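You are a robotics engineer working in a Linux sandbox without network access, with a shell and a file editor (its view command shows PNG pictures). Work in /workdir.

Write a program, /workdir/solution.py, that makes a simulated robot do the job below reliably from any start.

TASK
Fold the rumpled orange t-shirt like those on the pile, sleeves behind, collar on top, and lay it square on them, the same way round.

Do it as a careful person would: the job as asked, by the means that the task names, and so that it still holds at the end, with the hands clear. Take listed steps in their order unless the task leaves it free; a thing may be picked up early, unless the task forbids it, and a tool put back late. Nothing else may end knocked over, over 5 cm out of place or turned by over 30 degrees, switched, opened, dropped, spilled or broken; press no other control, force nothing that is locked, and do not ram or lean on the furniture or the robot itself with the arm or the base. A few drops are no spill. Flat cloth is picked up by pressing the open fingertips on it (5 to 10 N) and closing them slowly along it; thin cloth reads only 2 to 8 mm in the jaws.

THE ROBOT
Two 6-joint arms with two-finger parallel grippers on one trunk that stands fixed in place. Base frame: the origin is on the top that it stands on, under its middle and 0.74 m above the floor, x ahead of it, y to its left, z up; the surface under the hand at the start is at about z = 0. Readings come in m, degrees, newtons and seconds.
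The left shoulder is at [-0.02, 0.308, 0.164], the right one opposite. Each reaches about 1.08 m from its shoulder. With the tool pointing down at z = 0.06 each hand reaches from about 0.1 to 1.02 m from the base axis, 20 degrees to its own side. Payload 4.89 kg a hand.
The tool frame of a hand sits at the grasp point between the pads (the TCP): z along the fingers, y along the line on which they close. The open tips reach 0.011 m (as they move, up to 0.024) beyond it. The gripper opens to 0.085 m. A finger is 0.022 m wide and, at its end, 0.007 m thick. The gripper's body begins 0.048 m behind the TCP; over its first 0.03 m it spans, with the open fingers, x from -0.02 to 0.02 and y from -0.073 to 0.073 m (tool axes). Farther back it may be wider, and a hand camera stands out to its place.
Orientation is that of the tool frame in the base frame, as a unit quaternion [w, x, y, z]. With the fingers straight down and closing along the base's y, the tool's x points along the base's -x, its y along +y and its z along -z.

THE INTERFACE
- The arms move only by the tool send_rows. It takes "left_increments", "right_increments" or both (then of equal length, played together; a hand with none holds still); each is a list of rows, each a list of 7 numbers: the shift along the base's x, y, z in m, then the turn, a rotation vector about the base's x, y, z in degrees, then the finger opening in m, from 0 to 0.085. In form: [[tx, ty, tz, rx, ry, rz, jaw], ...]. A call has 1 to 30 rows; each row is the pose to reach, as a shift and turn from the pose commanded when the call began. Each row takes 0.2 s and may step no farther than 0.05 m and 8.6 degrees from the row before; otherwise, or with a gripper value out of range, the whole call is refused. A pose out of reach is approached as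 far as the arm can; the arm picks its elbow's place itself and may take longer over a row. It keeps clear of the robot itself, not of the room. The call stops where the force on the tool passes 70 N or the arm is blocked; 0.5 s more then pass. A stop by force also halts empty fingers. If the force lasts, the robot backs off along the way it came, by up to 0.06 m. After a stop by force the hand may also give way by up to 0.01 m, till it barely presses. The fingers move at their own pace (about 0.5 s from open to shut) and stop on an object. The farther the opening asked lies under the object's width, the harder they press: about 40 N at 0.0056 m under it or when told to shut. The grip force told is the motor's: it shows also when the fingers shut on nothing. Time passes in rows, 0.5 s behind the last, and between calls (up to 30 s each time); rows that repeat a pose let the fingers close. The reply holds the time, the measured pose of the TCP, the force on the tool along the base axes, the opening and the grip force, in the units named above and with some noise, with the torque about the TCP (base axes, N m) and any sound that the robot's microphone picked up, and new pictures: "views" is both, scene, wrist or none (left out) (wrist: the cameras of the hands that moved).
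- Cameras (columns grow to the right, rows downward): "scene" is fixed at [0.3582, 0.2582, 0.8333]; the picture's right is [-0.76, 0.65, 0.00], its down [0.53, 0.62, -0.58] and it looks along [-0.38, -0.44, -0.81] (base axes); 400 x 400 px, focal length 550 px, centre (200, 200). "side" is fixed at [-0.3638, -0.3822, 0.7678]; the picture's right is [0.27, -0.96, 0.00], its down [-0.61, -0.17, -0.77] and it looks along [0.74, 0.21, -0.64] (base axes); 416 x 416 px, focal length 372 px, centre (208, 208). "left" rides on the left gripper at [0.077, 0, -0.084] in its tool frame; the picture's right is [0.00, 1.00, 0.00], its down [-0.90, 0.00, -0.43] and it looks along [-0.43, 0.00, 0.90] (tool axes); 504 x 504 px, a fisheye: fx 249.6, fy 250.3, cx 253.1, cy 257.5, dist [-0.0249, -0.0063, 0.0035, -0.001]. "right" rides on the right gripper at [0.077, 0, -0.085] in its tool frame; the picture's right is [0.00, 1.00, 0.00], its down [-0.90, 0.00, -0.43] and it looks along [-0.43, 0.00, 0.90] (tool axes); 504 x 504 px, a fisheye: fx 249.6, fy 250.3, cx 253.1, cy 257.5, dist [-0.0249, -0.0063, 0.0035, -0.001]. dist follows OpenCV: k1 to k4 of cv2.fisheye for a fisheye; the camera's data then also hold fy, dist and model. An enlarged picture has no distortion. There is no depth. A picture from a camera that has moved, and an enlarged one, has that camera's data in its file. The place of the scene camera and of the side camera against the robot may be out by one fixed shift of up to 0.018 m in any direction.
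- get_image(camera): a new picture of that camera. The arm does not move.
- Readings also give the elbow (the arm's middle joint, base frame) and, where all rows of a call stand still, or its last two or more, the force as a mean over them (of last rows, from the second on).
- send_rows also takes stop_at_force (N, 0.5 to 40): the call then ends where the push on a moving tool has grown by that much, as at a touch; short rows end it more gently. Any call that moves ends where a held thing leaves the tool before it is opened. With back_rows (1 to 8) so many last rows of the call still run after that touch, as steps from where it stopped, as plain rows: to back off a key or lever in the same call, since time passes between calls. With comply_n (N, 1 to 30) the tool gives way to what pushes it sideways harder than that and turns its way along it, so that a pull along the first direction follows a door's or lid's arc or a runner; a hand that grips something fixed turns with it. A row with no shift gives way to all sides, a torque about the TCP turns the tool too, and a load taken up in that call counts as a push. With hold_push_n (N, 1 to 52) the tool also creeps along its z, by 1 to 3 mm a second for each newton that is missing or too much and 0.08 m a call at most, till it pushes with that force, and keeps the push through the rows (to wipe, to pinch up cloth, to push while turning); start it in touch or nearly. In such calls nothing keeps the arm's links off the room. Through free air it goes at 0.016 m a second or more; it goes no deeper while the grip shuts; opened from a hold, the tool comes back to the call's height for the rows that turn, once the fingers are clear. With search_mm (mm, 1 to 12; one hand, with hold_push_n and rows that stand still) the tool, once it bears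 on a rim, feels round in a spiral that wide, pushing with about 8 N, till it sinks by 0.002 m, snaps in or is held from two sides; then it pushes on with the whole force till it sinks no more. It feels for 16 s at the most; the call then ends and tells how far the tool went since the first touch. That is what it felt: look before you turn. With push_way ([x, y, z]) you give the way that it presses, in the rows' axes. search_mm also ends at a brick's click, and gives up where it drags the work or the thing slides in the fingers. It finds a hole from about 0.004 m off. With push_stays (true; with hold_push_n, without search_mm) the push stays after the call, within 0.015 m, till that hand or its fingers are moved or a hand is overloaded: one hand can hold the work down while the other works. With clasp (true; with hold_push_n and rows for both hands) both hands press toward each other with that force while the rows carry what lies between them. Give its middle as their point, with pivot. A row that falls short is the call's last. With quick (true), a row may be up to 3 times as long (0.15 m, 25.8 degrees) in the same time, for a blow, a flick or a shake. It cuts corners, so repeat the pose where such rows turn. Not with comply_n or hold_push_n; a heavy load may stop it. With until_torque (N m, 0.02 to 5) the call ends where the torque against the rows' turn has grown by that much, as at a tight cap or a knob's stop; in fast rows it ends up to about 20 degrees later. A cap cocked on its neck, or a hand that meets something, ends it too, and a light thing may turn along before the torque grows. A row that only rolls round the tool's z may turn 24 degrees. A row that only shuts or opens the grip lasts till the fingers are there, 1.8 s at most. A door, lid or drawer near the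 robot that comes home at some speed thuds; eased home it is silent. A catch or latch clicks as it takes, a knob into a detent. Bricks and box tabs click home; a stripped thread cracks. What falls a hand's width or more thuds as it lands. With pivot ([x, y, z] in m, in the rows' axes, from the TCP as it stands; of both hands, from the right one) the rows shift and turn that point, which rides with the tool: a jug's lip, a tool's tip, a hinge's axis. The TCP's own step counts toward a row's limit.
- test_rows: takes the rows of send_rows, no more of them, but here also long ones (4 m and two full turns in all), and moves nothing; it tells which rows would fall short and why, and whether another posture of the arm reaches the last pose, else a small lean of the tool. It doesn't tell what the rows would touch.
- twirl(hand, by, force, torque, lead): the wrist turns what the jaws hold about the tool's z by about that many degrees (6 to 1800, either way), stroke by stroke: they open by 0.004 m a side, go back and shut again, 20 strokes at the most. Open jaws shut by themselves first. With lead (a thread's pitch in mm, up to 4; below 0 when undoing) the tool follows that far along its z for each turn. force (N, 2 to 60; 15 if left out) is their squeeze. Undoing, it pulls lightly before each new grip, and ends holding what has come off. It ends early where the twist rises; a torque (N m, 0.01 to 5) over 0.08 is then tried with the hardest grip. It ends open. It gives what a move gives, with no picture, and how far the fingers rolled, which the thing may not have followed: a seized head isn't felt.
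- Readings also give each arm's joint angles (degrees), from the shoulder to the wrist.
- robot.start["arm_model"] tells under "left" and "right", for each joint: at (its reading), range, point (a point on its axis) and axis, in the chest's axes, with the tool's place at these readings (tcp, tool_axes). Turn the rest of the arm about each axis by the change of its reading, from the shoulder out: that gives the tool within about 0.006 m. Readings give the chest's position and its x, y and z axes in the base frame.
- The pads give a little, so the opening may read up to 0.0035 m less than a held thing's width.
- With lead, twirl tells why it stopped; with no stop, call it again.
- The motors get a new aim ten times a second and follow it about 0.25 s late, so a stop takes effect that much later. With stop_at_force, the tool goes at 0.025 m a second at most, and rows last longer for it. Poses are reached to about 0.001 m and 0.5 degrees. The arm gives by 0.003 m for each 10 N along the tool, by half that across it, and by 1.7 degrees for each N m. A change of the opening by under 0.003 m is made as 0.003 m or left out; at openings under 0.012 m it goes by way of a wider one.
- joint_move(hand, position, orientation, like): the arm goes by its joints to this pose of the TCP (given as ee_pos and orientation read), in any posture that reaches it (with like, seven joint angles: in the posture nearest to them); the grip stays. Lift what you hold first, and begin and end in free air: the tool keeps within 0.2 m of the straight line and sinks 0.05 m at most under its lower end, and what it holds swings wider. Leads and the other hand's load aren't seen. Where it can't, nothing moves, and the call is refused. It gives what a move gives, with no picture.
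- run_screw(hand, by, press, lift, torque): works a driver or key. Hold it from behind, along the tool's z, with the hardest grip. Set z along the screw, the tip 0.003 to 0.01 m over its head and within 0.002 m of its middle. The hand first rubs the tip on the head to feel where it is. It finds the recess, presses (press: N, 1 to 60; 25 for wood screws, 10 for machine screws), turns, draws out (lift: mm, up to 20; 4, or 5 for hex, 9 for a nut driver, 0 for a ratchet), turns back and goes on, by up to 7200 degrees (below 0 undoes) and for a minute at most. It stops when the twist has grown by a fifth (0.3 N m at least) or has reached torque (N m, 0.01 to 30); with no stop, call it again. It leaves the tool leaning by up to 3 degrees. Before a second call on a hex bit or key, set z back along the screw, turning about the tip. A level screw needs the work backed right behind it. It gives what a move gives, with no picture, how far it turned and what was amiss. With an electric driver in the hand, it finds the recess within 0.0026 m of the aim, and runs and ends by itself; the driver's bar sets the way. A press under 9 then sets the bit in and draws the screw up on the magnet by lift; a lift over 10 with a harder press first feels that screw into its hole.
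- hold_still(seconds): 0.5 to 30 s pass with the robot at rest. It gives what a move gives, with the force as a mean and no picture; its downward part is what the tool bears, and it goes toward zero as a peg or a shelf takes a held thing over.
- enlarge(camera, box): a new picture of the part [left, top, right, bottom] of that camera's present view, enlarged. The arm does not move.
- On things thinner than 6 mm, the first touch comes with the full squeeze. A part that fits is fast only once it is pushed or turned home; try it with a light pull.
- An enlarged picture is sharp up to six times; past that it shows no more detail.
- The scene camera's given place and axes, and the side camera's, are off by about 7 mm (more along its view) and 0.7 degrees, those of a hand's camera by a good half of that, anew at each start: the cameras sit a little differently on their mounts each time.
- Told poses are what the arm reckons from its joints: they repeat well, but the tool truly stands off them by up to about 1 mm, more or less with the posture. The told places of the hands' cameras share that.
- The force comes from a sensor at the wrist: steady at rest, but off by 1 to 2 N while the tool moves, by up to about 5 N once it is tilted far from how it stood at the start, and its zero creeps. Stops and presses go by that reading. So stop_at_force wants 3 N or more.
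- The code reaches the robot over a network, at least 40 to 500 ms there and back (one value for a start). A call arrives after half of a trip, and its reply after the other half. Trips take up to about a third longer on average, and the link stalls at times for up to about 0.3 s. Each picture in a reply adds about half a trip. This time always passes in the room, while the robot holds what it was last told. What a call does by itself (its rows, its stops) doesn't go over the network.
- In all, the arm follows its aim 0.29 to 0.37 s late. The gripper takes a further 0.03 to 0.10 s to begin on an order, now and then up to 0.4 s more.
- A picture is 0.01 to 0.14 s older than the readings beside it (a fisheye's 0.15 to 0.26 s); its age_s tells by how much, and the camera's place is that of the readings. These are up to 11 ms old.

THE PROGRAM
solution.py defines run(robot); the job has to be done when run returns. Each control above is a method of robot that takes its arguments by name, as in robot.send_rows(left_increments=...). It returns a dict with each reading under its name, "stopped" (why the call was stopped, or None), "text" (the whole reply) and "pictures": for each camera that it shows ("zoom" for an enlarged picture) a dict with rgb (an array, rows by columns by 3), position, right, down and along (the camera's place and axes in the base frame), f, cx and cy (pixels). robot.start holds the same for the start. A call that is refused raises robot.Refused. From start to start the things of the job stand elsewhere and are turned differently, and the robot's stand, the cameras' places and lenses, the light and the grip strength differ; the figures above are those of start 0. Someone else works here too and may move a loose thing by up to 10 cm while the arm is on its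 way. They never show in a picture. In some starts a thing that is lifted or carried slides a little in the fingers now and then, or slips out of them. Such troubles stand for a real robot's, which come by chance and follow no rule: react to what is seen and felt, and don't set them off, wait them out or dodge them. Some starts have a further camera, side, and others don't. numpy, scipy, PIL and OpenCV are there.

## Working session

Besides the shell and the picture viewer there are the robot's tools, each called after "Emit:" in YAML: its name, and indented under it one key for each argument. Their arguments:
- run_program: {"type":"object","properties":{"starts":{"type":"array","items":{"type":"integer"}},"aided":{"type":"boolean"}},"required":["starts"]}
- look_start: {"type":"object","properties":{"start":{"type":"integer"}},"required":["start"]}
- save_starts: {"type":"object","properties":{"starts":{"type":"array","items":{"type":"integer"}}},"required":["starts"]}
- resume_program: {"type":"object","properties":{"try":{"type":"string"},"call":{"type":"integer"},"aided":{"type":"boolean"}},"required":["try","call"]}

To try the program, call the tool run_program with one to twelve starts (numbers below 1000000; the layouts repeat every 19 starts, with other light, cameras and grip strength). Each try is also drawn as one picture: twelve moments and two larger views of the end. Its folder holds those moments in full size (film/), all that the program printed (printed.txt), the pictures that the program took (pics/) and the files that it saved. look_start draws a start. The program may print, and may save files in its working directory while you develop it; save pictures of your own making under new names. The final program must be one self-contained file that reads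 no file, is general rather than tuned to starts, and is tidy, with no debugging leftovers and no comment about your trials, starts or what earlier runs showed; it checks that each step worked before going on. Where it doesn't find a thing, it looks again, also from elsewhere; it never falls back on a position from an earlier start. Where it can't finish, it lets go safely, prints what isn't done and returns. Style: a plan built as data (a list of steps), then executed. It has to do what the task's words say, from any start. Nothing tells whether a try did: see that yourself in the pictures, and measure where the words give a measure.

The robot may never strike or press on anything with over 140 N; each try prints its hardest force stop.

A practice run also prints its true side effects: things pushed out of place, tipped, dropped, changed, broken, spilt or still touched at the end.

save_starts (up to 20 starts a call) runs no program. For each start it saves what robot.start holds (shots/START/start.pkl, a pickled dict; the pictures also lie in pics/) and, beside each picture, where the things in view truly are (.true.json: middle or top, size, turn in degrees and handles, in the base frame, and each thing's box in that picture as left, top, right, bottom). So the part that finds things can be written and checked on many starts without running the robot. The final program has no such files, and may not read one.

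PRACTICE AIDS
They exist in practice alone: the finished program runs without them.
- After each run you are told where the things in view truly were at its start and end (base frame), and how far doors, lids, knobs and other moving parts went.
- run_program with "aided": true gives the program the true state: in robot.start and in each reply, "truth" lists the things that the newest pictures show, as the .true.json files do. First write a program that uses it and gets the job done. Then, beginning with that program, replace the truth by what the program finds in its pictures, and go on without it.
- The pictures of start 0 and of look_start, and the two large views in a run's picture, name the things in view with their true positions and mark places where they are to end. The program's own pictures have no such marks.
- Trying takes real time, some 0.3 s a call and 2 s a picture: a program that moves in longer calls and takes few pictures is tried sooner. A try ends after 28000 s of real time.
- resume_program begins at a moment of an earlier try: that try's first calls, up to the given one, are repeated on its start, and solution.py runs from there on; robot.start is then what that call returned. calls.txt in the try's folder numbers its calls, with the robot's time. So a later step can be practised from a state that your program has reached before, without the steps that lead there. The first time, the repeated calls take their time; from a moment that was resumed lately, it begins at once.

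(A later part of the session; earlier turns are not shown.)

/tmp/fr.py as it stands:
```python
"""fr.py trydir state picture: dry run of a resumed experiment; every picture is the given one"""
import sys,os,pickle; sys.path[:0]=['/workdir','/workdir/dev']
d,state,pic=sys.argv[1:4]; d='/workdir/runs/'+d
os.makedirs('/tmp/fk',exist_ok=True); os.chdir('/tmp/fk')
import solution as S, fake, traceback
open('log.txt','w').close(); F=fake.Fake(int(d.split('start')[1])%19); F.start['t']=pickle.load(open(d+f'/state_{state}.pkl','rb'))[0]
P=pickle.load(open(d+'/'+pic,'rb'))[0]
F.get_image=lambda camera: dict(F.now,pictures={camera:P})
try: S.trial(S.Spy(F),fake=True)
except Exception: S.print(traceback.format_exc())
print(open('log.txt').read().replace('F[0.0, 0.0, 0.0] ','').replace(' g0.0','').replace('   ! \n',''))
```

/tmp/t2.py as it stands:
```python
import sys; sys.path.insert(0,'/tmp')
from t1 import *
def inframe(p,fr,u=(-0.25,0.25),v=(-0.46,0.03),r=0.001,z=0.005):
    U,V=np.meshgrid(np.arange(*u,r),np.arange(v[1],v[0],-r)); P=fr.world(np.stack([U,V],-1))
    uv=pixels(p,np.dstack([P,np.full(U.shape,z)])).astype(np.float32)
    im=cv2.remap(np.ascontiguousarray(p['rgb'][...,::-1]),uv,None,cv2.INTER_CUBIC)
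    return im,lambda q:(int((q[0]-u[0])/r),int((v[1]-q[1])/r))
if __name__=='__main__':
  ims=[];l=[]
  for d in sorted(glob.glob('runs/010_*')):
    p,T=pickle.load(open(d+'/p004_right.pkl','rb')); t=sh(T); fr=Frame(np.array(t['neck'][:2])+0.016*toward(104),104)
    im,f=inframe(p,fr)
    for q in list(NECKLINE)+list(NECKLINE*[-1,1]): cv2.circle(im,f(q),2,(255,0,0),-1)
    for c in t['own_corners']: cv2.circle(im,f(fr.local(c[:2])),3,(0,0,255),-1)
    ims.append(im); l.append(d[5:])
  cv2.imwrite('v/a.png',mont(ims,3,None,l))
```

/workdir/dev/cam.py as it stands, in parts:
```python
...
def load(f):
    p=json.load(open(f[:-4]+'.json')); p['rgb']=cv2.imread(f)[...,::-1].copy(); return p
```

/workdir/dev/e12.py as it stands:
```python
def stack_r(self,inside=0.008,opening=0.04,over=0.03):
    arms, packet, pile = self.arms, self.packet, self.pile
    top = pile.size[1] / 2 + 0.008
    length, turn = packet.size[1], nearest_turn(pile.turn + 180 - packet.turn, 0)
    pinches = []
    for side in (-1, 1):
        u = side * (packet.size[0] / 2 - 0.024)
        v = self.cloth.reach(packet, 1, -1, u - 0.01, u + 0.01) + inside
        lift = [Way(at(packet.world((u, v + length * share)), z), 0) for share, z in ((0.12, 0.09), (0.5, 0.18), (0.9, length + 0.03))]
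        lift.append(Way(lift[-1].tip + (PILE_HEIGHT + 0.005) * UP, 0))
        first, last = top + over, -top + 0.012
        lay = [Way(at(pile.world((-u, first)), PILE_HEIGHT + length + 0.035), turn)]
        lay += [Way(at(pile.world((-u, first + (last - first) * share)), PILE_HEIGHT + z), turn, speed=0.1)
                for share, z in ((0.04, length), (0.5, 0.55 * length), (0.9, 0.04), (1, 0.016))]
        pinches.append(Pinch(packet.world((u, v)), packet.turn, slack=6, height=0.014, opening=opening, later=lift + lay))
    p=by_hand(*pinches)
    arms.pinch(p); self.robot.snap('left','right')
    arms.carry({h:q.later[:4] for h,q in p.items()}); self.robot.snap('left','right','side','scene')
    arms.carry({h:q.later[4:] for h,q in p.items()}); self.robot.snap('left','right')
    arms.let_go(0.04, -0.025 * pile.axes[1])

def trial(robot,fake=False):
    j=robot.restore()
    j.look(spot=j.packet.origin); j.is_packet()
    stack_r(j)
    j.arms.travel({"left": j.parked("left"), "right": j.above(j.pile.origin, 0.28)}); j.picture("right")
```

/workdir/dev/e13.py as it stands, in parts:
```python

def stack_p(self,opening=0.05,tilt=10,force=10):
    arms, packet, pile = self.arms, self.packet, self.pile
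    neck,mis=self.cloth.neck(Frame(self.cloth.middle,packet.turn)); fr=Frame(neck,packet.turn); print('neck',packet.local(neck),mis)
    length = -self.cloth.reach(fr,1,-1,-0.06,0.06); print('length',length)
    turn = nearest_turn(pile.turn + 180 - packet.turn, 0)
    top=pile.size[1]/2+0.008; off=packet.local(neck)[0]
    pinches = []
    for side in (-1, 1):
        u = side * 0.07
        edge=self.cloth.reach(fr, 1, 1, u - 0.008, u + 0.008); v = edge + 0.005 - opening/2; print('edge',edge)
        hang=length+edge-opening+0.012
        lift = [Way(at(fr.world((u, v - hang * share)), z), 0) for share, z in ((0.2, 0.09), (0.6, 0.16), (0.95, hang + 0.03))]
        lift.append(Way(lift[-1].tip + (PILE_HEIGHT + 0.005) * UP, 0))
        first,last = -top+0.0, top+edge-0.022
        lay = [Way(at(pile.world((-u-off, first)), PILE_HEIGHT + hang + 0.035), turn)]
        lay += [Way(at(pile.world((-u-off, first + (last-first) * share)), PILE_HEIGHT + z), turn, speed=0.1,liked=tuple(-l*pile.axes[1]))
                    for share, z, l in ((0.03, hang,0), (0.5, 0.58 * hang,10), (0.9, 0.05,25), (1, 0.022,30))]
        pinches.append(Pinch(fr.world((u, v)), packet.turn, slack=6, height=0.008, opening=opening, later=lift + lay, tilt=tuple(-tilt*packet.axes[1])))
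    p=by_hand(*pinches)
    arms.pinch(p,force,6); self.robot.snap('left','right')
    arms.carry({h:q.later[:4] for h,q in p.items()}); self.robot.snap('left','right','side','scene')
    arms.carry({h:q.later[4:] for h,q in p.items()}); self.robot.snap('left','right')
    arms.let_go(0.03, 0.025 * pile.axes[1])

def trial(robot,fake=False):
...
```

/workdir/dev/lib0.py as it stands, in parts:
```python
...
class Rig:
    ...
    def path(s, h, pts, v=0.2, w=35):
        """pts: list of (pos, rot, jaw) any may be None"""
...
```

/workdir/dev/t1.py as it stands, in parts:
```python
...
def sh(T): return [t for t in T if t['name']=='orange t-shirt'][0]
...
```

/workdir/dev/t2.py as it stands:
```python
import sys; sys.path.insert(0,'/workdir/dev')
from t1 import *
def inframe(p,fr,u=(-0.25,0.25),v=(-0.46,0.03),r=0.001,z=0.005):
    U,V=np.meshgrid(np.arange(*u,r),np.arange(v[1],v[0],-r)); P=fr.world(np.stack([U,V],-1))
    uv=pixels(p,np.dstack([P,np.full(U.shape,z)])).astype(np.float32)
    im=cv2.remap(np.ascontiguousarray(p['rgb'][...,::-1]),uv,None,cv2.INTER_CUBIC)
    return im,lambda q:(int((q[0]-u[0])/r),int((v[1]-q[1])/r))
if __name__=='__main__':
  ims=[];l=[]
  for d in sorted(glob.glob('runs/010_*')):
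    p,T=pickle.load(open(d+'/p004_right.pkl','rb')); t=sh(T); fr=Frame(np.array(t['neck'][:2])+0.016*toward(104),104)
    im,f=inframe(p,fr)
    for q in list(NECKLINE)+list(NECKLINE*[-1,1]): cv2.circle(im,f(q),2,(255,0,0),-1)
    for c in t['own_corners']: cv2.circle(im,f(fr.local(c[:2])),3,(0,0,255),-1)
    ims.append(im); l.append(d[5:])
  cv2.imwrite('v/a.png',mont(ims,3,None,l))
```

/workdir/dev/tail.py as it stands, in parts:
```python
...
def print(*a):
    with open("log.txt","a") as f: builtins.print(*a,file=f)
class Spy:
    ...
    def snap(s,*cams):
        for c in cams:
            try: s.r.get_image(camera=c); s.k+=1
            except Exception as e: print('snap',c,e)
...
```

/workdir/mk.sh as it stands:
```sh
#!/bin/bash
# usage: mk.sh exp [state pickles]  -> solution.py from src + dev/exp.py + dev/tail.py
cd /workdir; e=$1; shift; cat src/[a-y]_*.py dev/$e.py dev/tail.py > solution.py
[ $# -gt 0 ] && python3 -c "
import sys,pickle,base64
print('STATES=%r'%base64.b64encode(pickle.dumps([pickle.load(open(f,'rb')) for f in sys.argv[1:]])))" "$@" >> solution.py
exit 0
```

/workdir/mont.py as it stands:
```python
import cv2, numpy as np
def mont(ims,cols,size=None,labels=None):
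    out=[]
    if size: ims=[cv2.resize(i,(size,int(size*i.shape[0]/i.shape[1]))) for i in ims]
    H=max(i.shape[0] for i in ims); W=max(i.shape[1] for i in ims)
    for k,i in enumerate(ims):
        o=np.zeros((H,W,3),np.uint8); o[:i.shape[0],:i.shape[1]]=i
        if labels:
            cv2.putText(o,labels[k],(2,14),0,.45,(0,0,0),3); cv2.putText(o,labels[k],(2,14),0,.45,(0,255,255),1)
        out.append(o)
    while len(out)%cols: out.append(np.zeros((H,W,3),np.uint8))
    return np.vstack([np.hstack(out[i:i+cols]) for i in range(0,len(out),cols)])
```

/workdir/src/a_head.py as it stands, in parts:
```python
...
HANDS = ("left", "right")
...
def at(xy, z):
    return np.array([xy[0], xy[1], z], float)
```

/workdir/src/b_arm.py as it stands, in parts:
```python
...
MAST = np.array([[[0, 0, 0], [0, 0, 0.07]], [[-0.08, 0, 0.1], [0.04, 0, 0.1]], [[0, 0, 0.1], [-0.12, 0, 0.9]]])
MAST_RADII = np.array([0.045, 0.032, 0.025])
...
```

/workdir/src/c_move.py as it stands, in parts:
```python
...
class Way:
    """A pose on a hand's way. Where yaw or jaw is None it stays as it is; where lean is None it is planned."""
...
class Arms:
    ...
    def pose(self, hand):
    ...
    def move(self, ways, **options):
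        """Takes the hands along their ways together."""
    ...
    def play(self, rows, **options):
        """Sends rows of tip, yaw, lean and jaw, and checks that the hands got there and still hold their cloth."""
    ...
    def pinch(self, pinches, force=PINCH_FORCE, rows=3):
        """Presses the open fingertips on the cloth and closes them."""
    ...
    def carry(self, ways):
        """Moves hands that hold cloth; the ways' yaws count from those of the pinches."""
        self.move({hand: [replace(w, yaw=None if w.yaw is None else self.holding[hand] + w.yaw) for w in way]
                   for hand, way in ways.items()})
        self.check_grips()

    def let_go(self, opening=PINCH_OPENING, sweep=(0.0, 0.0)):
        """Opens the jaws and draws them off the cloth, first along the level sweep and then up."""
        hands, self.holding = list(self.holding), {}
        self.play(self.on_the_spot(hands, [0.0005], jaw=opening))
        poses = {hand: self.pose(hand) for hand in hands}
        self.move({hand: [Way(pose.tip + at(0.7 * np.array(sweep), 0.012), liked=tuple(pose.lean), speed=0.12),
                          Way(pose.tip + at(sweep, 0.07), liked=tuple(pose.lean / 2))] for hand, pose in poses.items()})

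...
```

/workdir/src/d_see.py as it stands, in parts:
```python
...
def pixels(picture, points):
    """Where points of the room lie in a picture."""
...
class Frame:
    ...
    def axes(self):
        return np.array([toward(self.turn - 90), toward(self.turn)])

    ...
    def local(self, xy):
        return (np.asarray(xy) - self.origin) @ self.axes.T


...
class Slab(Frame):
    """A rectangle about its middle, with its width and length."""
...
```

View /workdir/v/a.png

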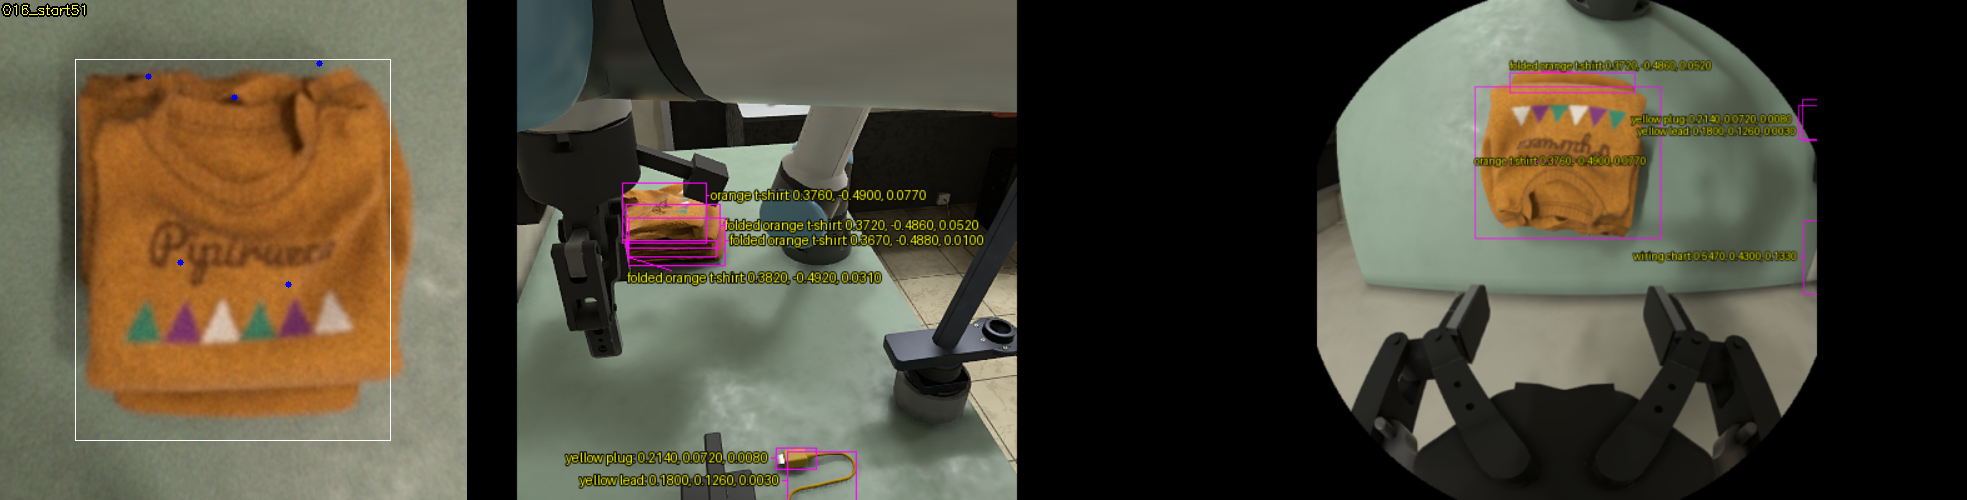

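```bash
cd /workdir && python3 - <<'EOF'
s=open('dev/e13.py').read()
s=s.replace("opening=0.05,tilt=10","opening=0.042,tilt=10").replace("u = side * 0.07","u = side * 0.074").replace("top+edge-0.022","top+edge-0.036").replace("(1, 0.022,30)","(1, 0.017,30)").replace("-top+0.0,","-top-0.008,")
s=s.replace("    arms.pinch(p,force,6); self.robot.snap('left','right')\n","    arms.pinch(p,force,6)\n")
s=s.replace("    arms.carry({h:q.later[:4] for h,q in p.items()}); self.robot.snap('left','right','side','scene')\n    arms.carry({h:q.later[4:] for h,q in p.items()})","    arms.carry({h:q.later for h,q in p.items()})")
s=s.replace("    arms.let_go(0.03, 0.025 * pile.axes[1])\n","""    arms.holding={}; P={h:arms.pose(h) for h in HANDS}; print(P)
    def rows(*R): return {h:np.array([[*q.tip+at(d*pile.axes[1],z),q.yaw,*q.lean,w] for d,z,w in R]) for h,q in P.items()}
    arms.play(rows((0.003,0,0.024),(0.006,0,0.024))); self.robot.snap('left','right')
    arms.play(rows((0.014,0,0.024),(0.022,0,0.024))); self.robot.snap('left','right')
    arms.move({h:[Way(q.tip+at(0.05*pile.axes[1],0),speed=0.05,liked=tuple(q.lean/2))] for h,q in P.items()}); self.robot.snap('left','right')
    arms.move({h:[Way(q.tip+at(0.055*pile.axes[1],0.06))] for h,q in P.items()})
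""")
open('dev/e14.py','w').write(s)
EOF
./mk.sh e14 runs/013_start{38,41,51}/state_fetched.pkl; python3 /tmp/fr.py 013_start51 fetched p011_right.pkl | tail -14
```

```text
edge -0.019013241908187022
#3 t=8.0 real=0 cpu=0.6 n=25 L [0.396, -0.052, 0.034] w0.042 g0.2 R [0.245, -0.083, 0.034] w0.042 g0.1 
#4 t=9.9 real=0 cpu=0.0 n=6 L [0.396, -0.052, 0.034] w0.042 g0.2 R [0.245, -0.083, 0.034] w0.042 g0.1 
#5 t=10.8 real=0 cpu=0.0 n=1 L [0.396, -0.052, 0.034] w0.004 g0.2 R [0.245, -0.083, 0.034] w0.004 g0.1 
#6 t=17.5 real=0 cpu=0.2 n=30 L [0.417, -0.407, 0.134] w0.004 g0.2 R [0.407, -0.561, 0.134] w0.004 g0.1 
#7 t=18.6 real=0 cpu=0.0 n=2 L [0.435, -0.409, 0.1] w0.004 g0.2 R [0.426, -0.563, 0.1] w0.004 g0.1 
{'left': Way(tip=array([ 0.42917146, -0.41522314,  0.079     ]), yaw=np.float64(-96.00000000000003), lean=array([-16., -16.]), jaw=np.float64(0.0), liked=(0.0, 0.0), speed=0.22), 'right': Way(tip=array([ 0.41705363, -0.56276474,  0.079     ]), yaw=np.float64(83.99999999999997), lean=array([-2.40000000e+01, -1.63775216e-15]), jaw=np.float64(0.0), liked=(0.0, 0.0), speed=0.22)}
#10 t=19.7 real=0 cpu=0.0 n=2 L [0.441, -0.41, 0.1] w0.024 g0.2 R [0.432, -0.563, 0.1] w0.024 g0.1 
#13 t=20.8 real=0 cpu=0.0 n=2 L [0.457, -0.411, 0.1] w0.024 g0.2 R [0.448, -0.565, 0.1] w0.024 g0.1 
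#16 t=22.3 real=0 cpu=0.0 n=4 L [0.482, -0.414, 0.1] w0.024 g0.2 R [0.473, -0.568, 0.101] w0.024 g0.1 
#19 t=23.4 real=0 cpu=0.0 n=2 L [0.484, -0.415, 0.161] w0.024 g0.2 R [0.475, -0.569, 0.161] w0.024 g0.1 
#20 t=26.9 real=0 cpu=0.2 n=14 L [0.383, 0.12, 0.322] w0.085 g0.2 R [0.445, -0.484, 0.303] w0.085 g0.1 
#21 pic 2 right
```

Emit:
resume_program:
  try: "013_start51"
  call: 65
  aided: true

```text
start 51: the program ran to its end; ended at 213 s after 21 calls; force stops 0; side effects: shirt pile was pushed out of place; picture: runs/017_start51/film.png
truly, at the start (base frame, m): orange t-shirt middle [0.267, -0.086, 0.026], its own corners (two of the hem, then the upper outer ends) [[0.272, -0.068, 0.001], [0.217, -0.105, 0.001], [0.182, -0.129, 0.005], [0.336, -0.015, 0.001]], the middle of its top edge [0.152, -0.094, 0.001], 24% lying open; yellow plug middle [0.214, 0.072, 0.008], turned -90.0 degrees; folded orange t-shirt middle [0.159, -0.631, 0.052], turned -98.0 degrees; folded orange t-shirt middle [0.169, -0.64, 0.031], turned -97.0 degrees
truly, at the end (base frame, m): orange t-shirt middle [0.353, -0.485, 0.078], its own corners (two of the hem, then the upper outer ends) [[0.458, -0.45, 0.083], [0.44, -0.548, 0.083], [0.326, -0.509, 0.067], [0.336, -0.453, 0.077]], the middle of its top edge [0.436, -0.494, 0.077], 29% lying open; folded orange t-shirt middle [0.372, -0.486, 0.052], turned -96.0 degrees; folded orange t-shirt middle [0.382, -0.492, 0.031], turned -95.0 degrees; folded orange t-shirt middle [0.367, -0.488, 0.01], turned -96.0 degrees; yellow plug middle [0.214, 0.072, 0.008], turned -90.0 degrees; yellow plug middle [0.214, 0.18, 0.008], turned -90.0 degrees; white plug middle [0.216, 0.224, 0.008], turned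 -90.0 degrees; yellow lead middle [0.18, 0.126, 0.003]; white lead middle [0.18, 0.279, 0.003]; white plug middle [0.216, 0.332, 0.008], turned -90.0 degrees; wiring chart middle [0.547, 0.43, 0.133], turned -90.0 degrees
```

```bash
cd /workdir; cut -c1-250 runs/017_start51/log.txt | tail -14; python3 fin.py 017; cat > /tmp/b.py <<'EOF'
import glob,cv2,sys
sys.path.insert(0,'/workdir')
from mont import mont
n=int(sys.argv[2]); fs=sorted(glob.glob(f'/workdir/runs/{sys.argv[1]}*/pics/*.png'))[-n-1:-1]
ims=[cv2.resize(cv2.imread(f)[130:380,110:400],None,fx=1.6,fy=1.6,interpolation=cv2.INTER_CUBIC) for f in fs]
a=cv2.imread('/workdir/v/a.png')
cv2.imwrite('/workdir/v/a.png',mont(ims[0::2]+ims[1::2]+[a],n//2,None,[f[-13:-4] for f in fs[0::2]+fs[1::2]]+['']))
EOF
python3 /tmp/b.py 017 8
```

```text
edge -0.015548991162977102
edge -0.017084251548305826
#3 t=184.1 real=9 cpu=0.5 n=25 L [0.395, -0.05, 0.034] F[0.8, 0.7, 0.5] w0.0425 g0.4 R [0.244, -0.082, 0.034] F[-0.6, 1.4, 1.8] w0.0419 g0.1 
#4 t=186.3 real=19 cpu=0.0 n=6 L [0.395, -0.051, 0.027] F[-1.9, 1.0, 10.6] w0.0428 g1.7 R [0.244, -0.082, 0.028] F[-1.5, -0.3, 6.5] w0.0419 g0.9 
#5 t=188.5 real=24 cpu=0.0 n=1 L [0.397, -0.051, 0.03] F[1.6, -0.6, 13.4] w0.0059 g38.8 R [0.245, -0.082, 0.031] F[-0.3, -2.1, 15.4] w0.0068 g34.2 
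#6 t=195.7 real=97 cpu=0.2 n=30 L [0.417, -0.407, 0.128] F[1.0, 0.7, -0.6] w0.0056 g38.9 R [0.406, -0.562, 0.129] F[1.5, -0.7, 0.0] w0.0059 g30.3 
#7 t=197.0 real=22 cpu=0.0 n=2 L [0.435, -0.409, 0.097] F[-1.8, 1.9, 5.4] w0.0056 g38.9 R [0.425, -0.564, 0.096] F[-2.0, 0.1, 8.3] w0.0059 g31.5 
{'left': Way(tip=array([ 0.42872711, -0.41529754,  0.07629193]), yaw=np.float64(-96.04297031131102), lean=array([-16.96120387, -16.50172015]), jaw=np.float64(0.0), liked=(0.0, 0.0), speed=0.22), 'right': Way(tip=array([ 0.41567936, -0.56378341,  0.07
#10 t=199.7 real=20 cpu=0.0 n=2 L [0.442, -0.41, 0.094] F[-0.2, 1.2, 0.0] w0.0236 g0.2 R [0.431, -0.565, 0.095] F[0.9, -0.6, 0.5] w0.0239 g0.1 
#13 t=202.4 real=15 cpu=0.0 n=2 L [0.457, -0.411, 0.096] F[0.7, 0.7, -0.2] w0.0236 g0.2 R [0.447, -0.566, 0.096] F[0.3, -1.1, 0.1] w0.0239 g0.1 
#16 t=205.5 real=16 cpu=0.0 n=4 L [0.482, -0.414, 0.098] F[0.1, 0.6, 0.2] w0.0236 g0.2 R [0.471, -0.569, 0.097] F[0.9, -0.7, 0.2] w0.0239 g0.1 
#19 t=208.0 real=10 cpu=0.0 n=2 L [0.483, -0.415, 0.158] F[0.3, 0.1, 0.1] w0.0236 g0.1 R [0.474, -0.569, 0.158] F[0.9, -0.2, -0.2] w0.0239 g0.0 
#20 t=212.2 real=4 cpu=0.1 n=14 L [0.383, 0.121, 0.322] F[0.7, 0.2, -0.6] w0.0851 g0.0 R [0.445, -0.485, 0.302] F[0.5, -0.1, -0.4] w0.0851 g0.1 
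#21 pic 2 right ([0.372, -0.486, 0.052], -96.0) ([0.382, -0.492, 0.031], -95.0) ([0.367, -0.488, 0.01], -96.0)
runs/017_start51 3 neck [0.001 0.064] 0.077 corners [-0.045  0.082  0.055  0.074  0.028 -0.043 -0.029 -0.039] {'centre': [0.353, -0.485, 0.078], 'corners': [[0.46, -0.58, 0.071], [0.472, -0.395, 0.067], [0.286, -0.378, 0.079], [0.263, -0.575, 0.07]], 'top_z': 0.106, 'lies_open': 0.29}
```

View /workdir/v/a.png

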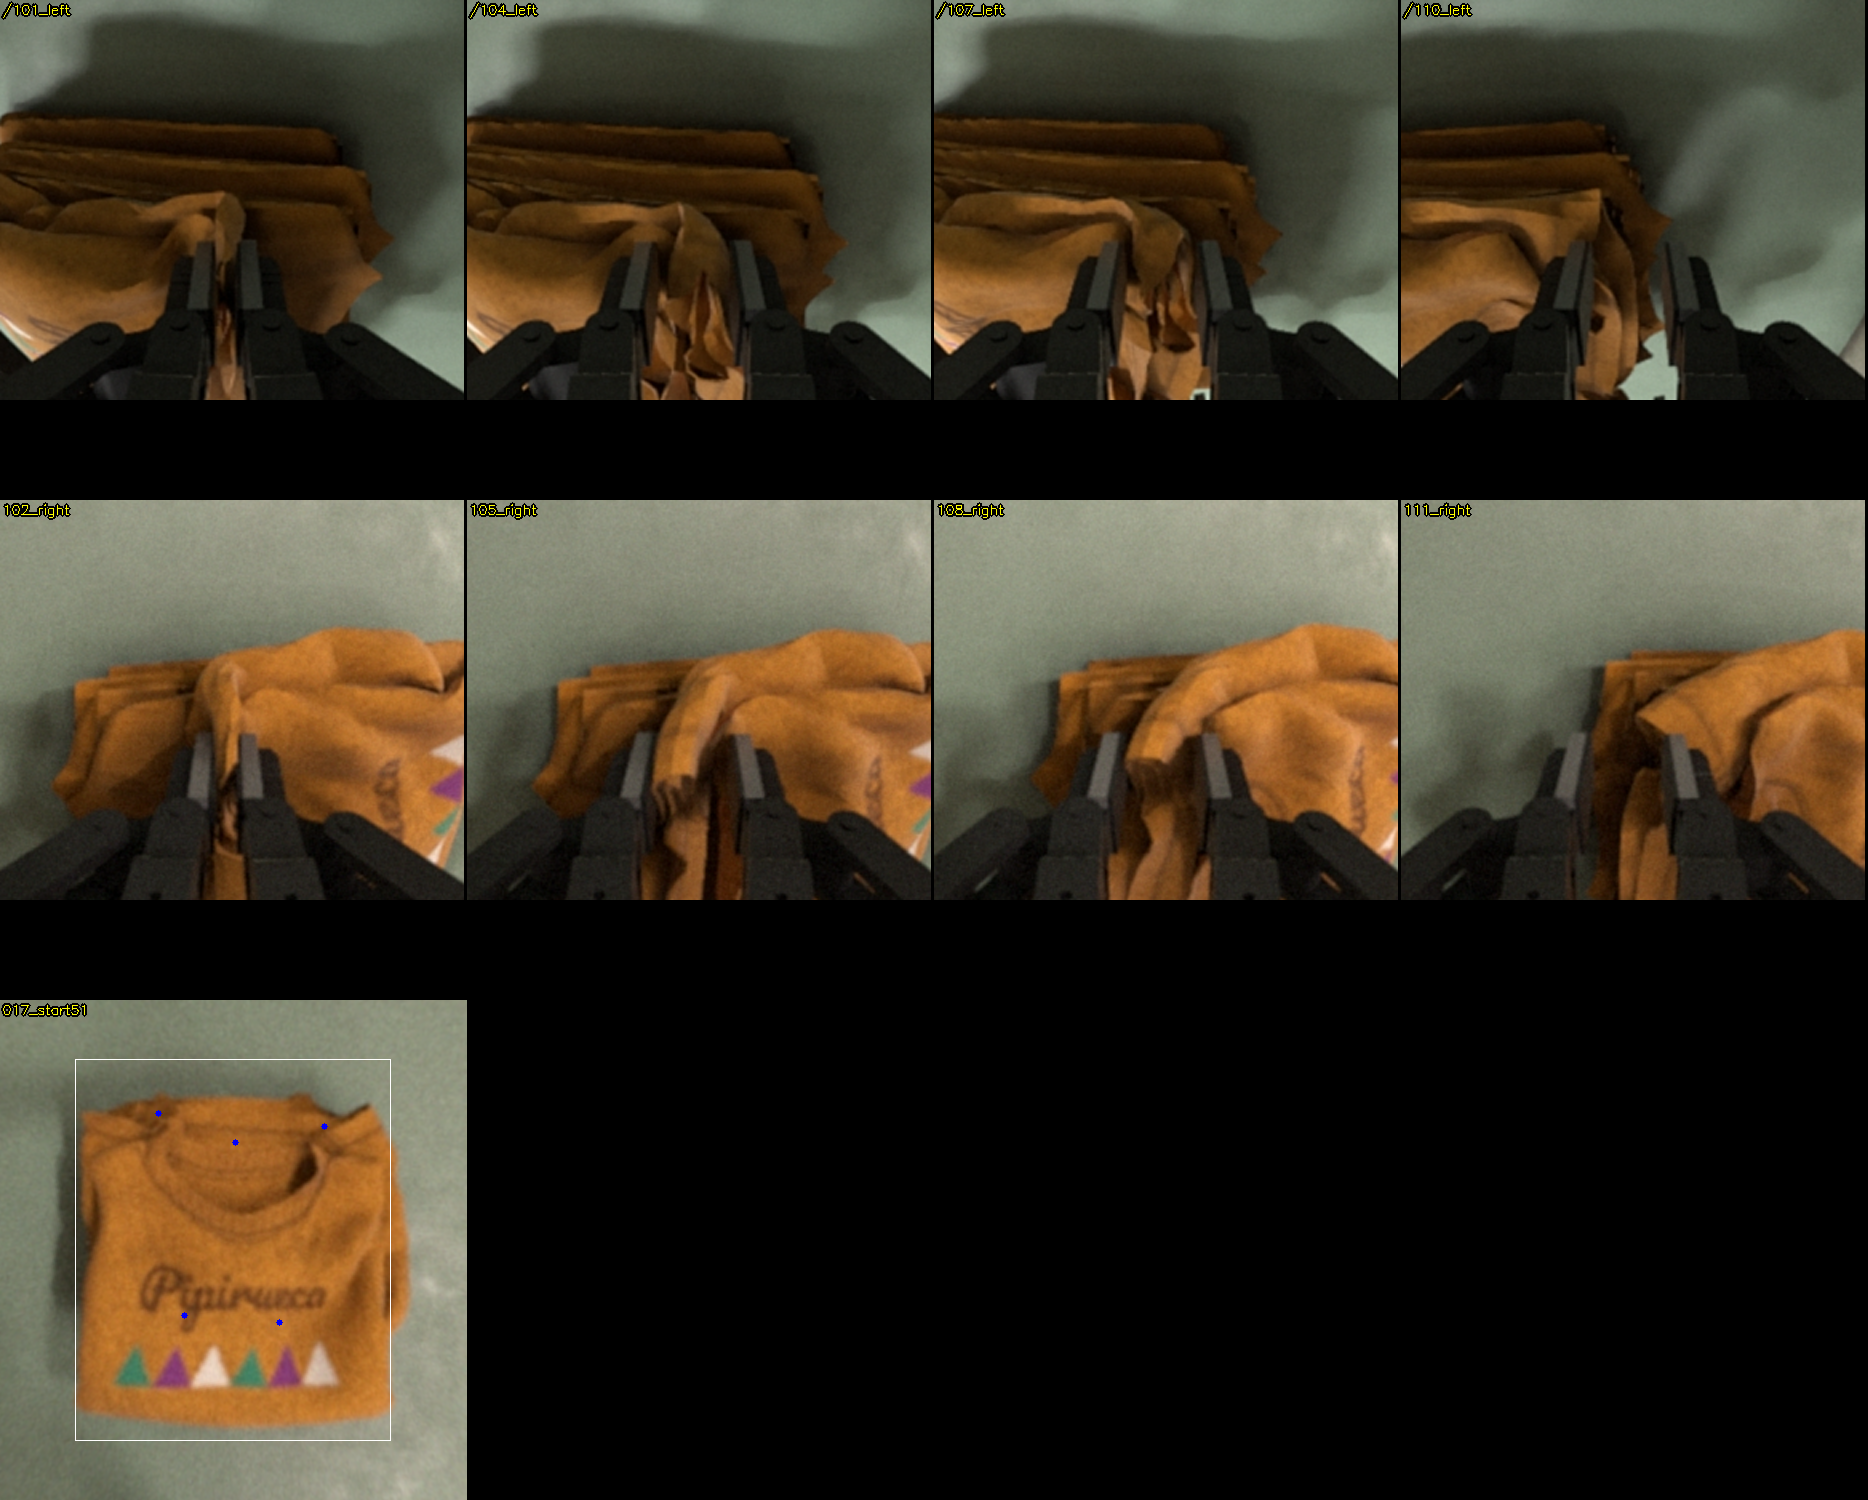

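```bash
cd /workdir && cat > /tmp/a.py <<'EOF'
import sys; sys.path.insert(0,'/workdir/dev')
from t2 import *
for s,k in ((38,11),(41,12),(51,11)):
    d=f'runs/013_start{s}'; t,st=pickle.load(open(d+'/state_fetched.pkl','rb')); fr=Slab(**st['shirt'][1])
    for kk in (k-3,k-1,k):
        p,T=pickle.load(open(d+'/p%03d_right.pkl'%kk,'rb')); t=sh(T); C=np.array(t['own_corners']+[t['neck']])
        print(s,kk,np.c_[fr.local(C[:,:2]),C[:,2]].round(3).tolist(),t['top_z'],t['lies_open'])
print([t for t in T if 'folded' in t['name']][:1])
EOF
python3 /tmp/a.py; python3 -c "
import cv2
a=cv2.imread('/workdir/runs/015_start51/pics/108_right.png'); import glob
b=[cv2.imread(f) for f in sorted(glob.glob('/workdir/runs/015_start51/pics/*.png'))[-7:-3]]
import sys; sys.path.insert(0,'/workdir')
from mont import mont
cv2.imwrite('/workdir/v/a.png',mont(b,4,470,['']*4))"
```

```text
38 8 [[0.151, -0.432, 0.003], [-0.159, -0.427, 0.008], [-0.152, -0.125, 0.001], [0.202, -0.105, 0.001], [-0.002, -0.013, 0.002]] 0.035 0.9
38 10 [[0.037, -0.43, 0.018], [-0.029, -0.427, 0.023], [-0.068, -0.114, 0.031], [-0.012, -0.114, 0.008], [-0.006, -0.015, 0.002]] 0.036 0.52
38 11 [[0.035, -0.038, 0.009], [-0.038, -0.052, 0.01], [-0.064, -0.079, 0.009], [-0.01, -0.109, 0.007], [-0.002, -0.015, 0.002]] 0.042 0.29
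41 9 [[0.147, -0.438, 0.002], [-0.146, -0.43, 0.011], [-0.154, -0.118, 0.001], [0.162, -0.14, 0.001], [0.002, -0.013, 0.002]] 0.032 0.93
41 11 [[0.049, -0.433, 0.022], [-0.043, -0.432, 0.02], [-0.009, -0.122, 0.022], [0.039, -0.149, 0.019], [0.009, -0.017, 0.002]] 0.041 0.5
41 12 [[0.042, -0.079, 0.018], [-0.057, -0.026, 0.016], [-0.015, -0.114, 0.017], [0.034, -0.143, 0.019], [0.012, -0.016, 0.002]] 0.043 0.28
51 8 [[0.147, -0.43, 0.003], [-0.145, -0.428, 0.008], [-0.164, -0.134, 0.001], [0.17, -0.137, 0.001], [-0.002, -0.008, 0.002]] 0.031 0.92
51 10 [[0.034, -0.438, 0.014], [-0.051, -0.43, 0.016], [-0.036, -0.145, 0.024], [0.034, -0.146, 0.022], [0.001, -0.017, 0.002]] 0.034 0.55
51 11 [[0.051, -0.033, 0.007], [-0.052, -0.044, 0.007], [-0.032, -0.154, 0.022], [0.038, -0.138, 0.015], [0.006, -0.03, 0.002]] 0.045 0.29
[]
```

View /workdir/v/a.png

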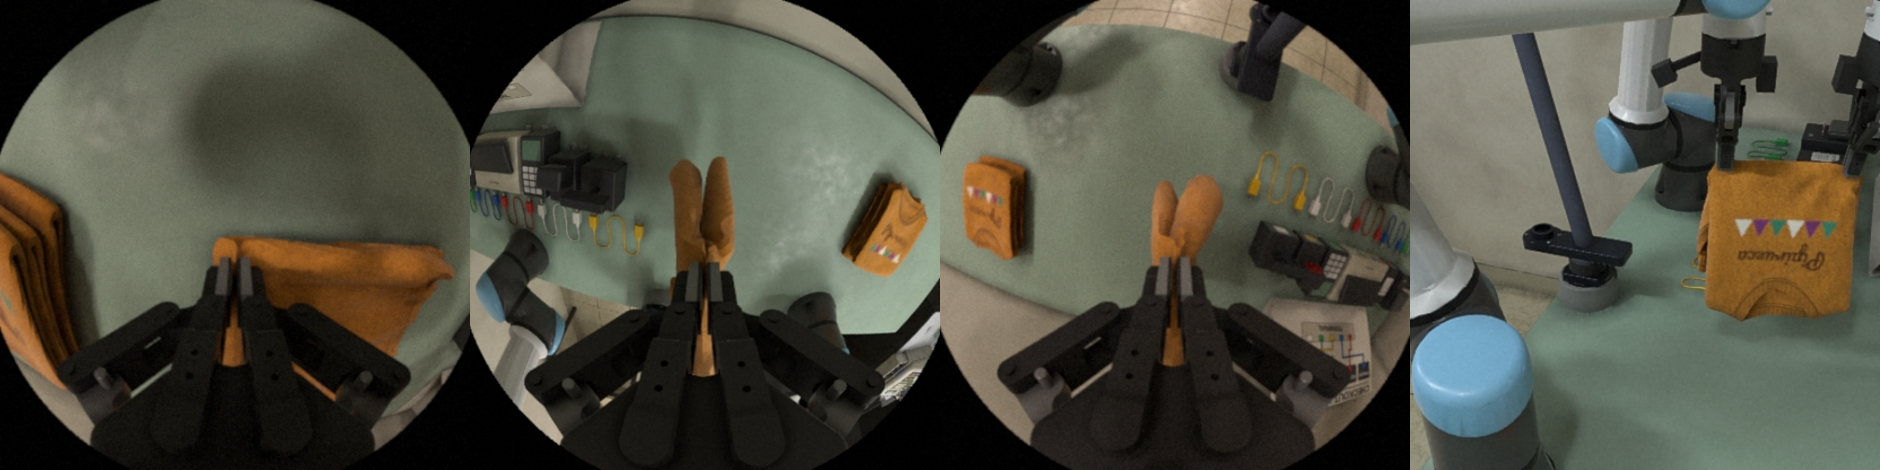

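```bash
cd /workdir && python3 - <<'EOF'
s=open('dev/e12.py').read()
s=s.replace("arms.let_go(0.04, -0.025 * pile.axes[1])","arms.let_go(0.025, -0.008 * pile.axes[1])")
s=s.replace("    arms.pinch(p); self.robot.snap('left','right')\n","    arms.pinch(p,4,5)\n")
s=s.replace("self.robot.snap('left','right','side','scene')","self.robot.snap('left','right','scene')")
s=s.replace("    stack_r(j)\n","    try: stack_r(j)\n    except Setback as e: print('SETBACK',e)\n")
s=s.replace("packet.size[0] / 2 - 0.024","packet.size[0] / 2 - 0.028").replace("(1, 0.016)","(1, 0.02)")
open('dev/e12.py','w').write(s)
EOF
./mk.sh e12 runs/013_start{38,41,51}/state_fetched.pkl
```

```text
(no output)
```

Emit:
resume_program:
  try: "013_start51"
  call: 65
  aided: true

```text
start 51: the program ran to its end; ended at 210 s after 17 calls; force stops 0; side effects: shirt pile was pushed out of place; picture: runs/018_start51/film.png
truly, at the start (base frame, m): orange t-shirt middle [0.267, -0.086, 0.026], its own corners (two of the hem, then the upper outer ends) [[0.272, -0.068, 0.001], [0.217, -0.105, 0.001], [0.182, -0.129, 0.005], [0.336, -0.015, 0.001]], the middle of its top edge [0.152, -0.094, 0.001], 24% lying open; yellow plug middle [0.214, 0.072, 0.008], turned -90.0 degrees; folded orange t-shirt middle [0.159, -0.631, 0.052], turned -98.0 degrees; folded orange t-shirt middle [0.169, -0.64, 0.031], turned -97.0 degrees
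truly, at the end (base frame, m): orange t-shirt middle [0.366, -0.483, 0.074], its own corners (two of the hem, then the upper outer ends) [[0.441, -0.408, 0.075], [0.41, -0.591, 0.026], [0.408, -0.512, 0.065], [0.403, -0.471, 0.07]], the middle of its top edge [0.488, -0.476, 0.064], 35% lying open; folded orange t-shirt middle [0.382, -0.492, 0.031], turned -95.0 degrees; folded orange t-shirt middle [0.367, -0.488, 0.01], turned -96.0 degrees; yellow plug middle [0.214, 0.072, 0.008], turned -90.0 degrees; yellow plug middle [0.214, 0.18, 0.008], turned -90.0 degrees; white plug middle [0.216, 0.224, 0.008], turned -90.0 degrees; yellow lead middle [0.18, 0.126, 0.003]; white lead middle [0.18, 0.279, 0.003]; white plug middle [0.216, 0.332, 0.008], turned -90.0 degrees; wiring chart middle [0.547, 0.43, 0.133], turned -90.0 degrees
```

```bash
cd /workdir; cut -c1-250 runs/018_start51/log.txt | tail -12; python3 fin.py 018; python3 - <<'EOF'
import glob,cv2,sys
sys.path.insert(0,'/workdir')
from mont import mont
fs=sorted(glob.glob('/workdir/runs/018*/pics/*.png'))[-6:-1]
cv2.imwrite('/workdir/v/a.png',mont([cv2.imread(f) for f in fs]+[cv2.imread('/workdir/v/a.png')],3,None,['']*6))
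EOF
```

```text
#2 pic 1 right
   packet Slab(origin=array([ 0.33786362, -0.15018518]), turn=np.float64(102.99382642745967), size=array([0.20612603, 0.21127107])) 0.9577374834941976
#3 t=183.7 real=10 cpu=0.5 n=25 L [0.438, -0.227, 0.041] F[0.7, 0.9, 0.9] w0.0403 g0.1 R [0.285, -0.26, 0.041] F[0.7, 0.0, 0.5] w0.0396 g0.0 
#4 t=185.7 real=19 cpu=0.0 n=5 L [0.438, -0.227, 0.034] F[0.8, 0.6, 1.2] w0.0403 g0.5 R [0.286, -0.259, 0.036] F[0.6, -0.3, 0.1] w0.0396 g0.0 
#5 t=187.1 real=14 cpu=0.0 n=1 L [0.439, -0.227, 0.034] F[1.2, 0.5, 2.5] w0.0032 g38.6 R [0.286, -0.259, 0.036] F[1.0, -0.4, 1.1] w0.002 g39.0 
#6 t=190.0 real=23 cpu=0.1 n=9 L [0.392, -0.039, 0.329] F[0.5, 0.4, -1.6] w0.0032 g38.6 R [0.243, -0.075, 0.331] F[0.8, -0.1, -1.1] w0.002 g39.0 
#10 t=199.1 real=56 cpu=0.3 n=30 L [0.306, -0.399, 0.113] F[1.8, 1.3, 0.6] w0.0023 g39.1 R [0.279, -0.55, 0.116] F[0.8, 0.1, 0.2] w0.002 g38.5 
#11 t=200.6 real=18 cpu=0.0 n=1 L [0.294, -0.397, 0.1] F[1.7, 1.1, 0.6] w0.0023 g38.9 R [0.268, -0.549, 0.104] F[1.3, -0.6, 0.8] w0.002 g38.9 
#14 t=203.2 real=18 cpu=0.0 n=1 L [0.294, -0.397, 0.1] F[0.4, 1.7, 1.4] w0.0245 g0.1 R [0.268, -0.549, 0.104] F[0.5, -0.3, 0.3] w0.0248 g0.0 
#15 t=204.7 real=12 cpu=0.0 n=2 L [0.284, -0.396, 0.171] F[0.8, 0.9, -0.7] w0.0245 g0.0 R [0.259, -0.545, 0.175] F[-0.3, 0.0, 0.2] w0.0252 g0.0 
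#16 t=209.0 real=4 cpu=0.2 n=15 L [0.382, 0.12, 0.323] F[0.1, 0.6, -0.4] w0.0851 g0.1 R [0.445, -0.484, 0.302] F[-0.1, -0.1, -0.6] w0.0851 g0.1 
#17 pic 2 right ([0.372, -0.486, 0.052], -96.0) ([0.382, -0.492, 0.031], -95.0) ([0.367, -0.488, 0.01], -96.0)
runs/018_start51 3 neck [-0.022  0.114] 0.064 corners [-0.085  0.06   0.1    0.049  0.022  0.039 -0.018  0.029] {'centre': [0.366, -0.483, 0.074], 'corners': [[0.272, -0.58, 0.07], [0.467, -0.603, 0.063], [0.478, -0.379, 0.066], [0.266, -0.389, 0.067]], 'top_z': 0.094, 'lies_open': 0.35}
```

View /workdir/v/a.png

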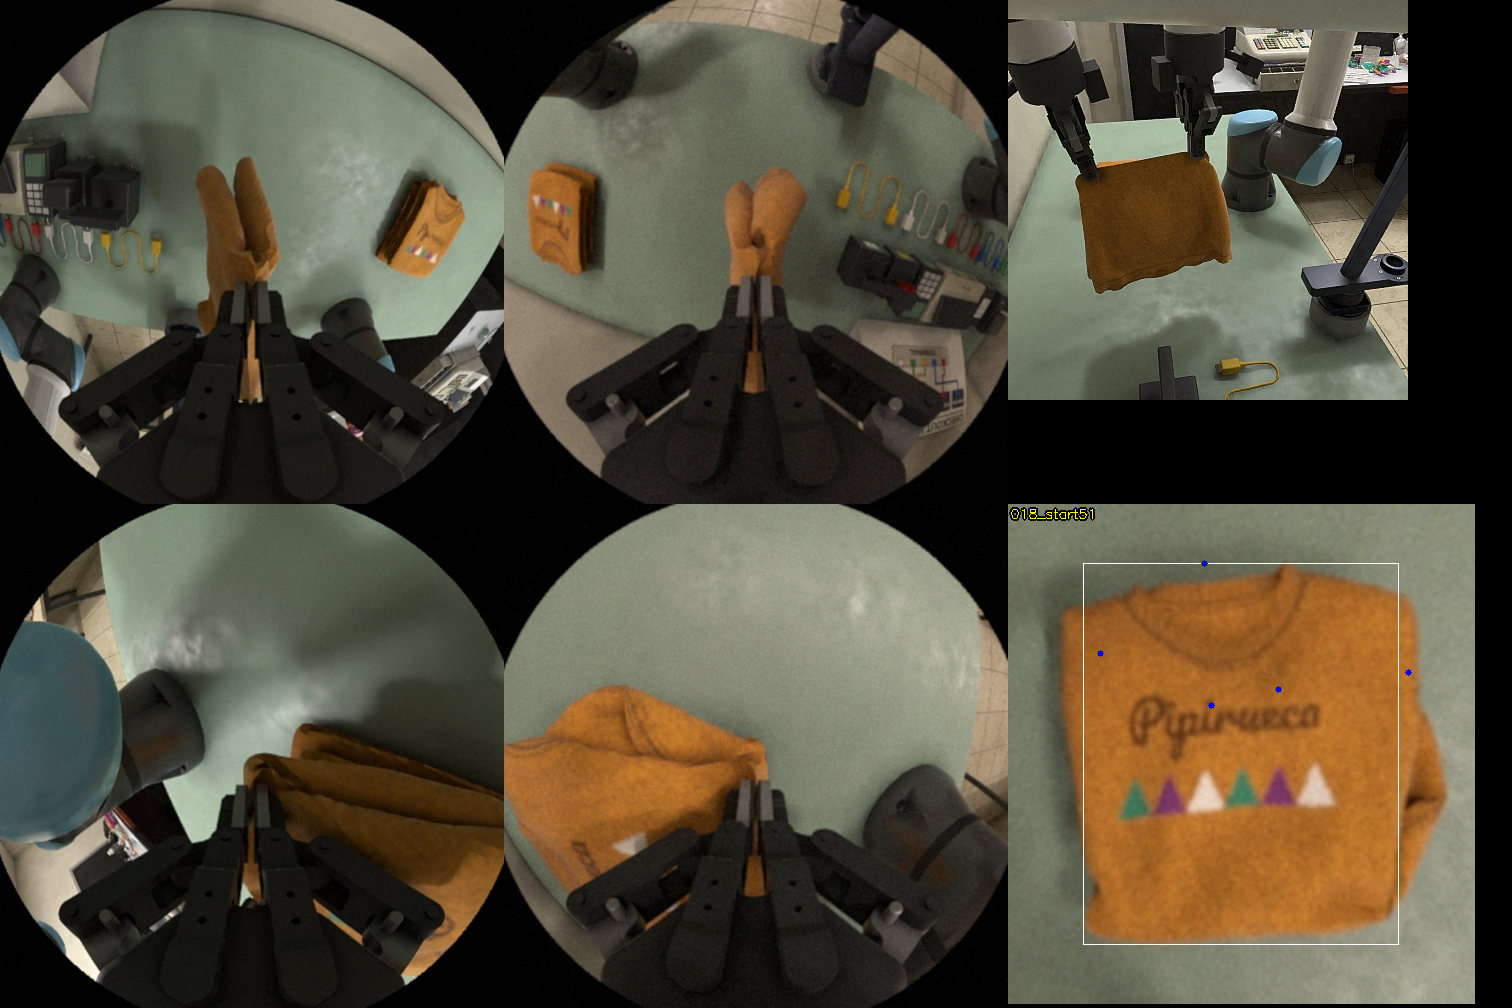

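```bash
cd /workdir && tail -22 runs/013_start47/log.txt | cut -c1-330 | head -14; cat > /tmp/a.py <<'EOF'
import sys; sys.path.insert(0,'/workdir/dev')
from t2 import *
ims=[];l=[]
def ov(f):
    im=cv2.imread(f); p=json.load(open(f[:-4]+'.json')); k=1.3; im=cv2.resize(im,None,fx=k,fy=k)
    for (a,b),r in zip(MAST,MAST_RADII):
        P=np.linspace(a,b,17); q=pixels(p,P)*k
        for z in q: cv2.circle(im,tuple(int(v) for v in z),2,(0,0,255),-1)
    return im
for f in ['runs/014_start51/pics/102_side.png','runs/014_start51/pics/103_scene.png','runs/014_start51/pics/100_left.png','runs/014_start51/pics/101_right.png']+glob.glob('shots/9/pics/*s[ic]*e.png'):
    ims.append(ov(f)); l.append(f[-22:])
cv2.imwrite('v/a.png',mont(ims,3,600,l))
EOF
python3 /tmp/a.py
```

```text
   ! hardest press of base, trunk or arm so far: 77 N
   ! stops so far: 1
Traceback (most recent call last):
  File "solution.py", line 939, in run
    try: trial(Spy(robot))
         ~~~~~^^^^^^^^^^^^
  File "solution.py", line 899, in trial
    j.fold_side(-1); j.look(); print('near',j.sides_folded(-1,1)); robot.mark(j,'near')
    ~~~~~~~~~~~^^^^
  File "solution.py", line 814, in fold_side
    self.fold(by_hand(*pinches), 0.03, -side * 0.03 * shirt.axes[0])
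    ~~~~~~~~~^^^^^^^^^^^^^^^^^^^^^^^^^^^^^^^^^^^^^^^^^^^^^^^^^^^^^^^
  File "solution.py", line 779, in fold
    self.arms.pinch(pinches)
```

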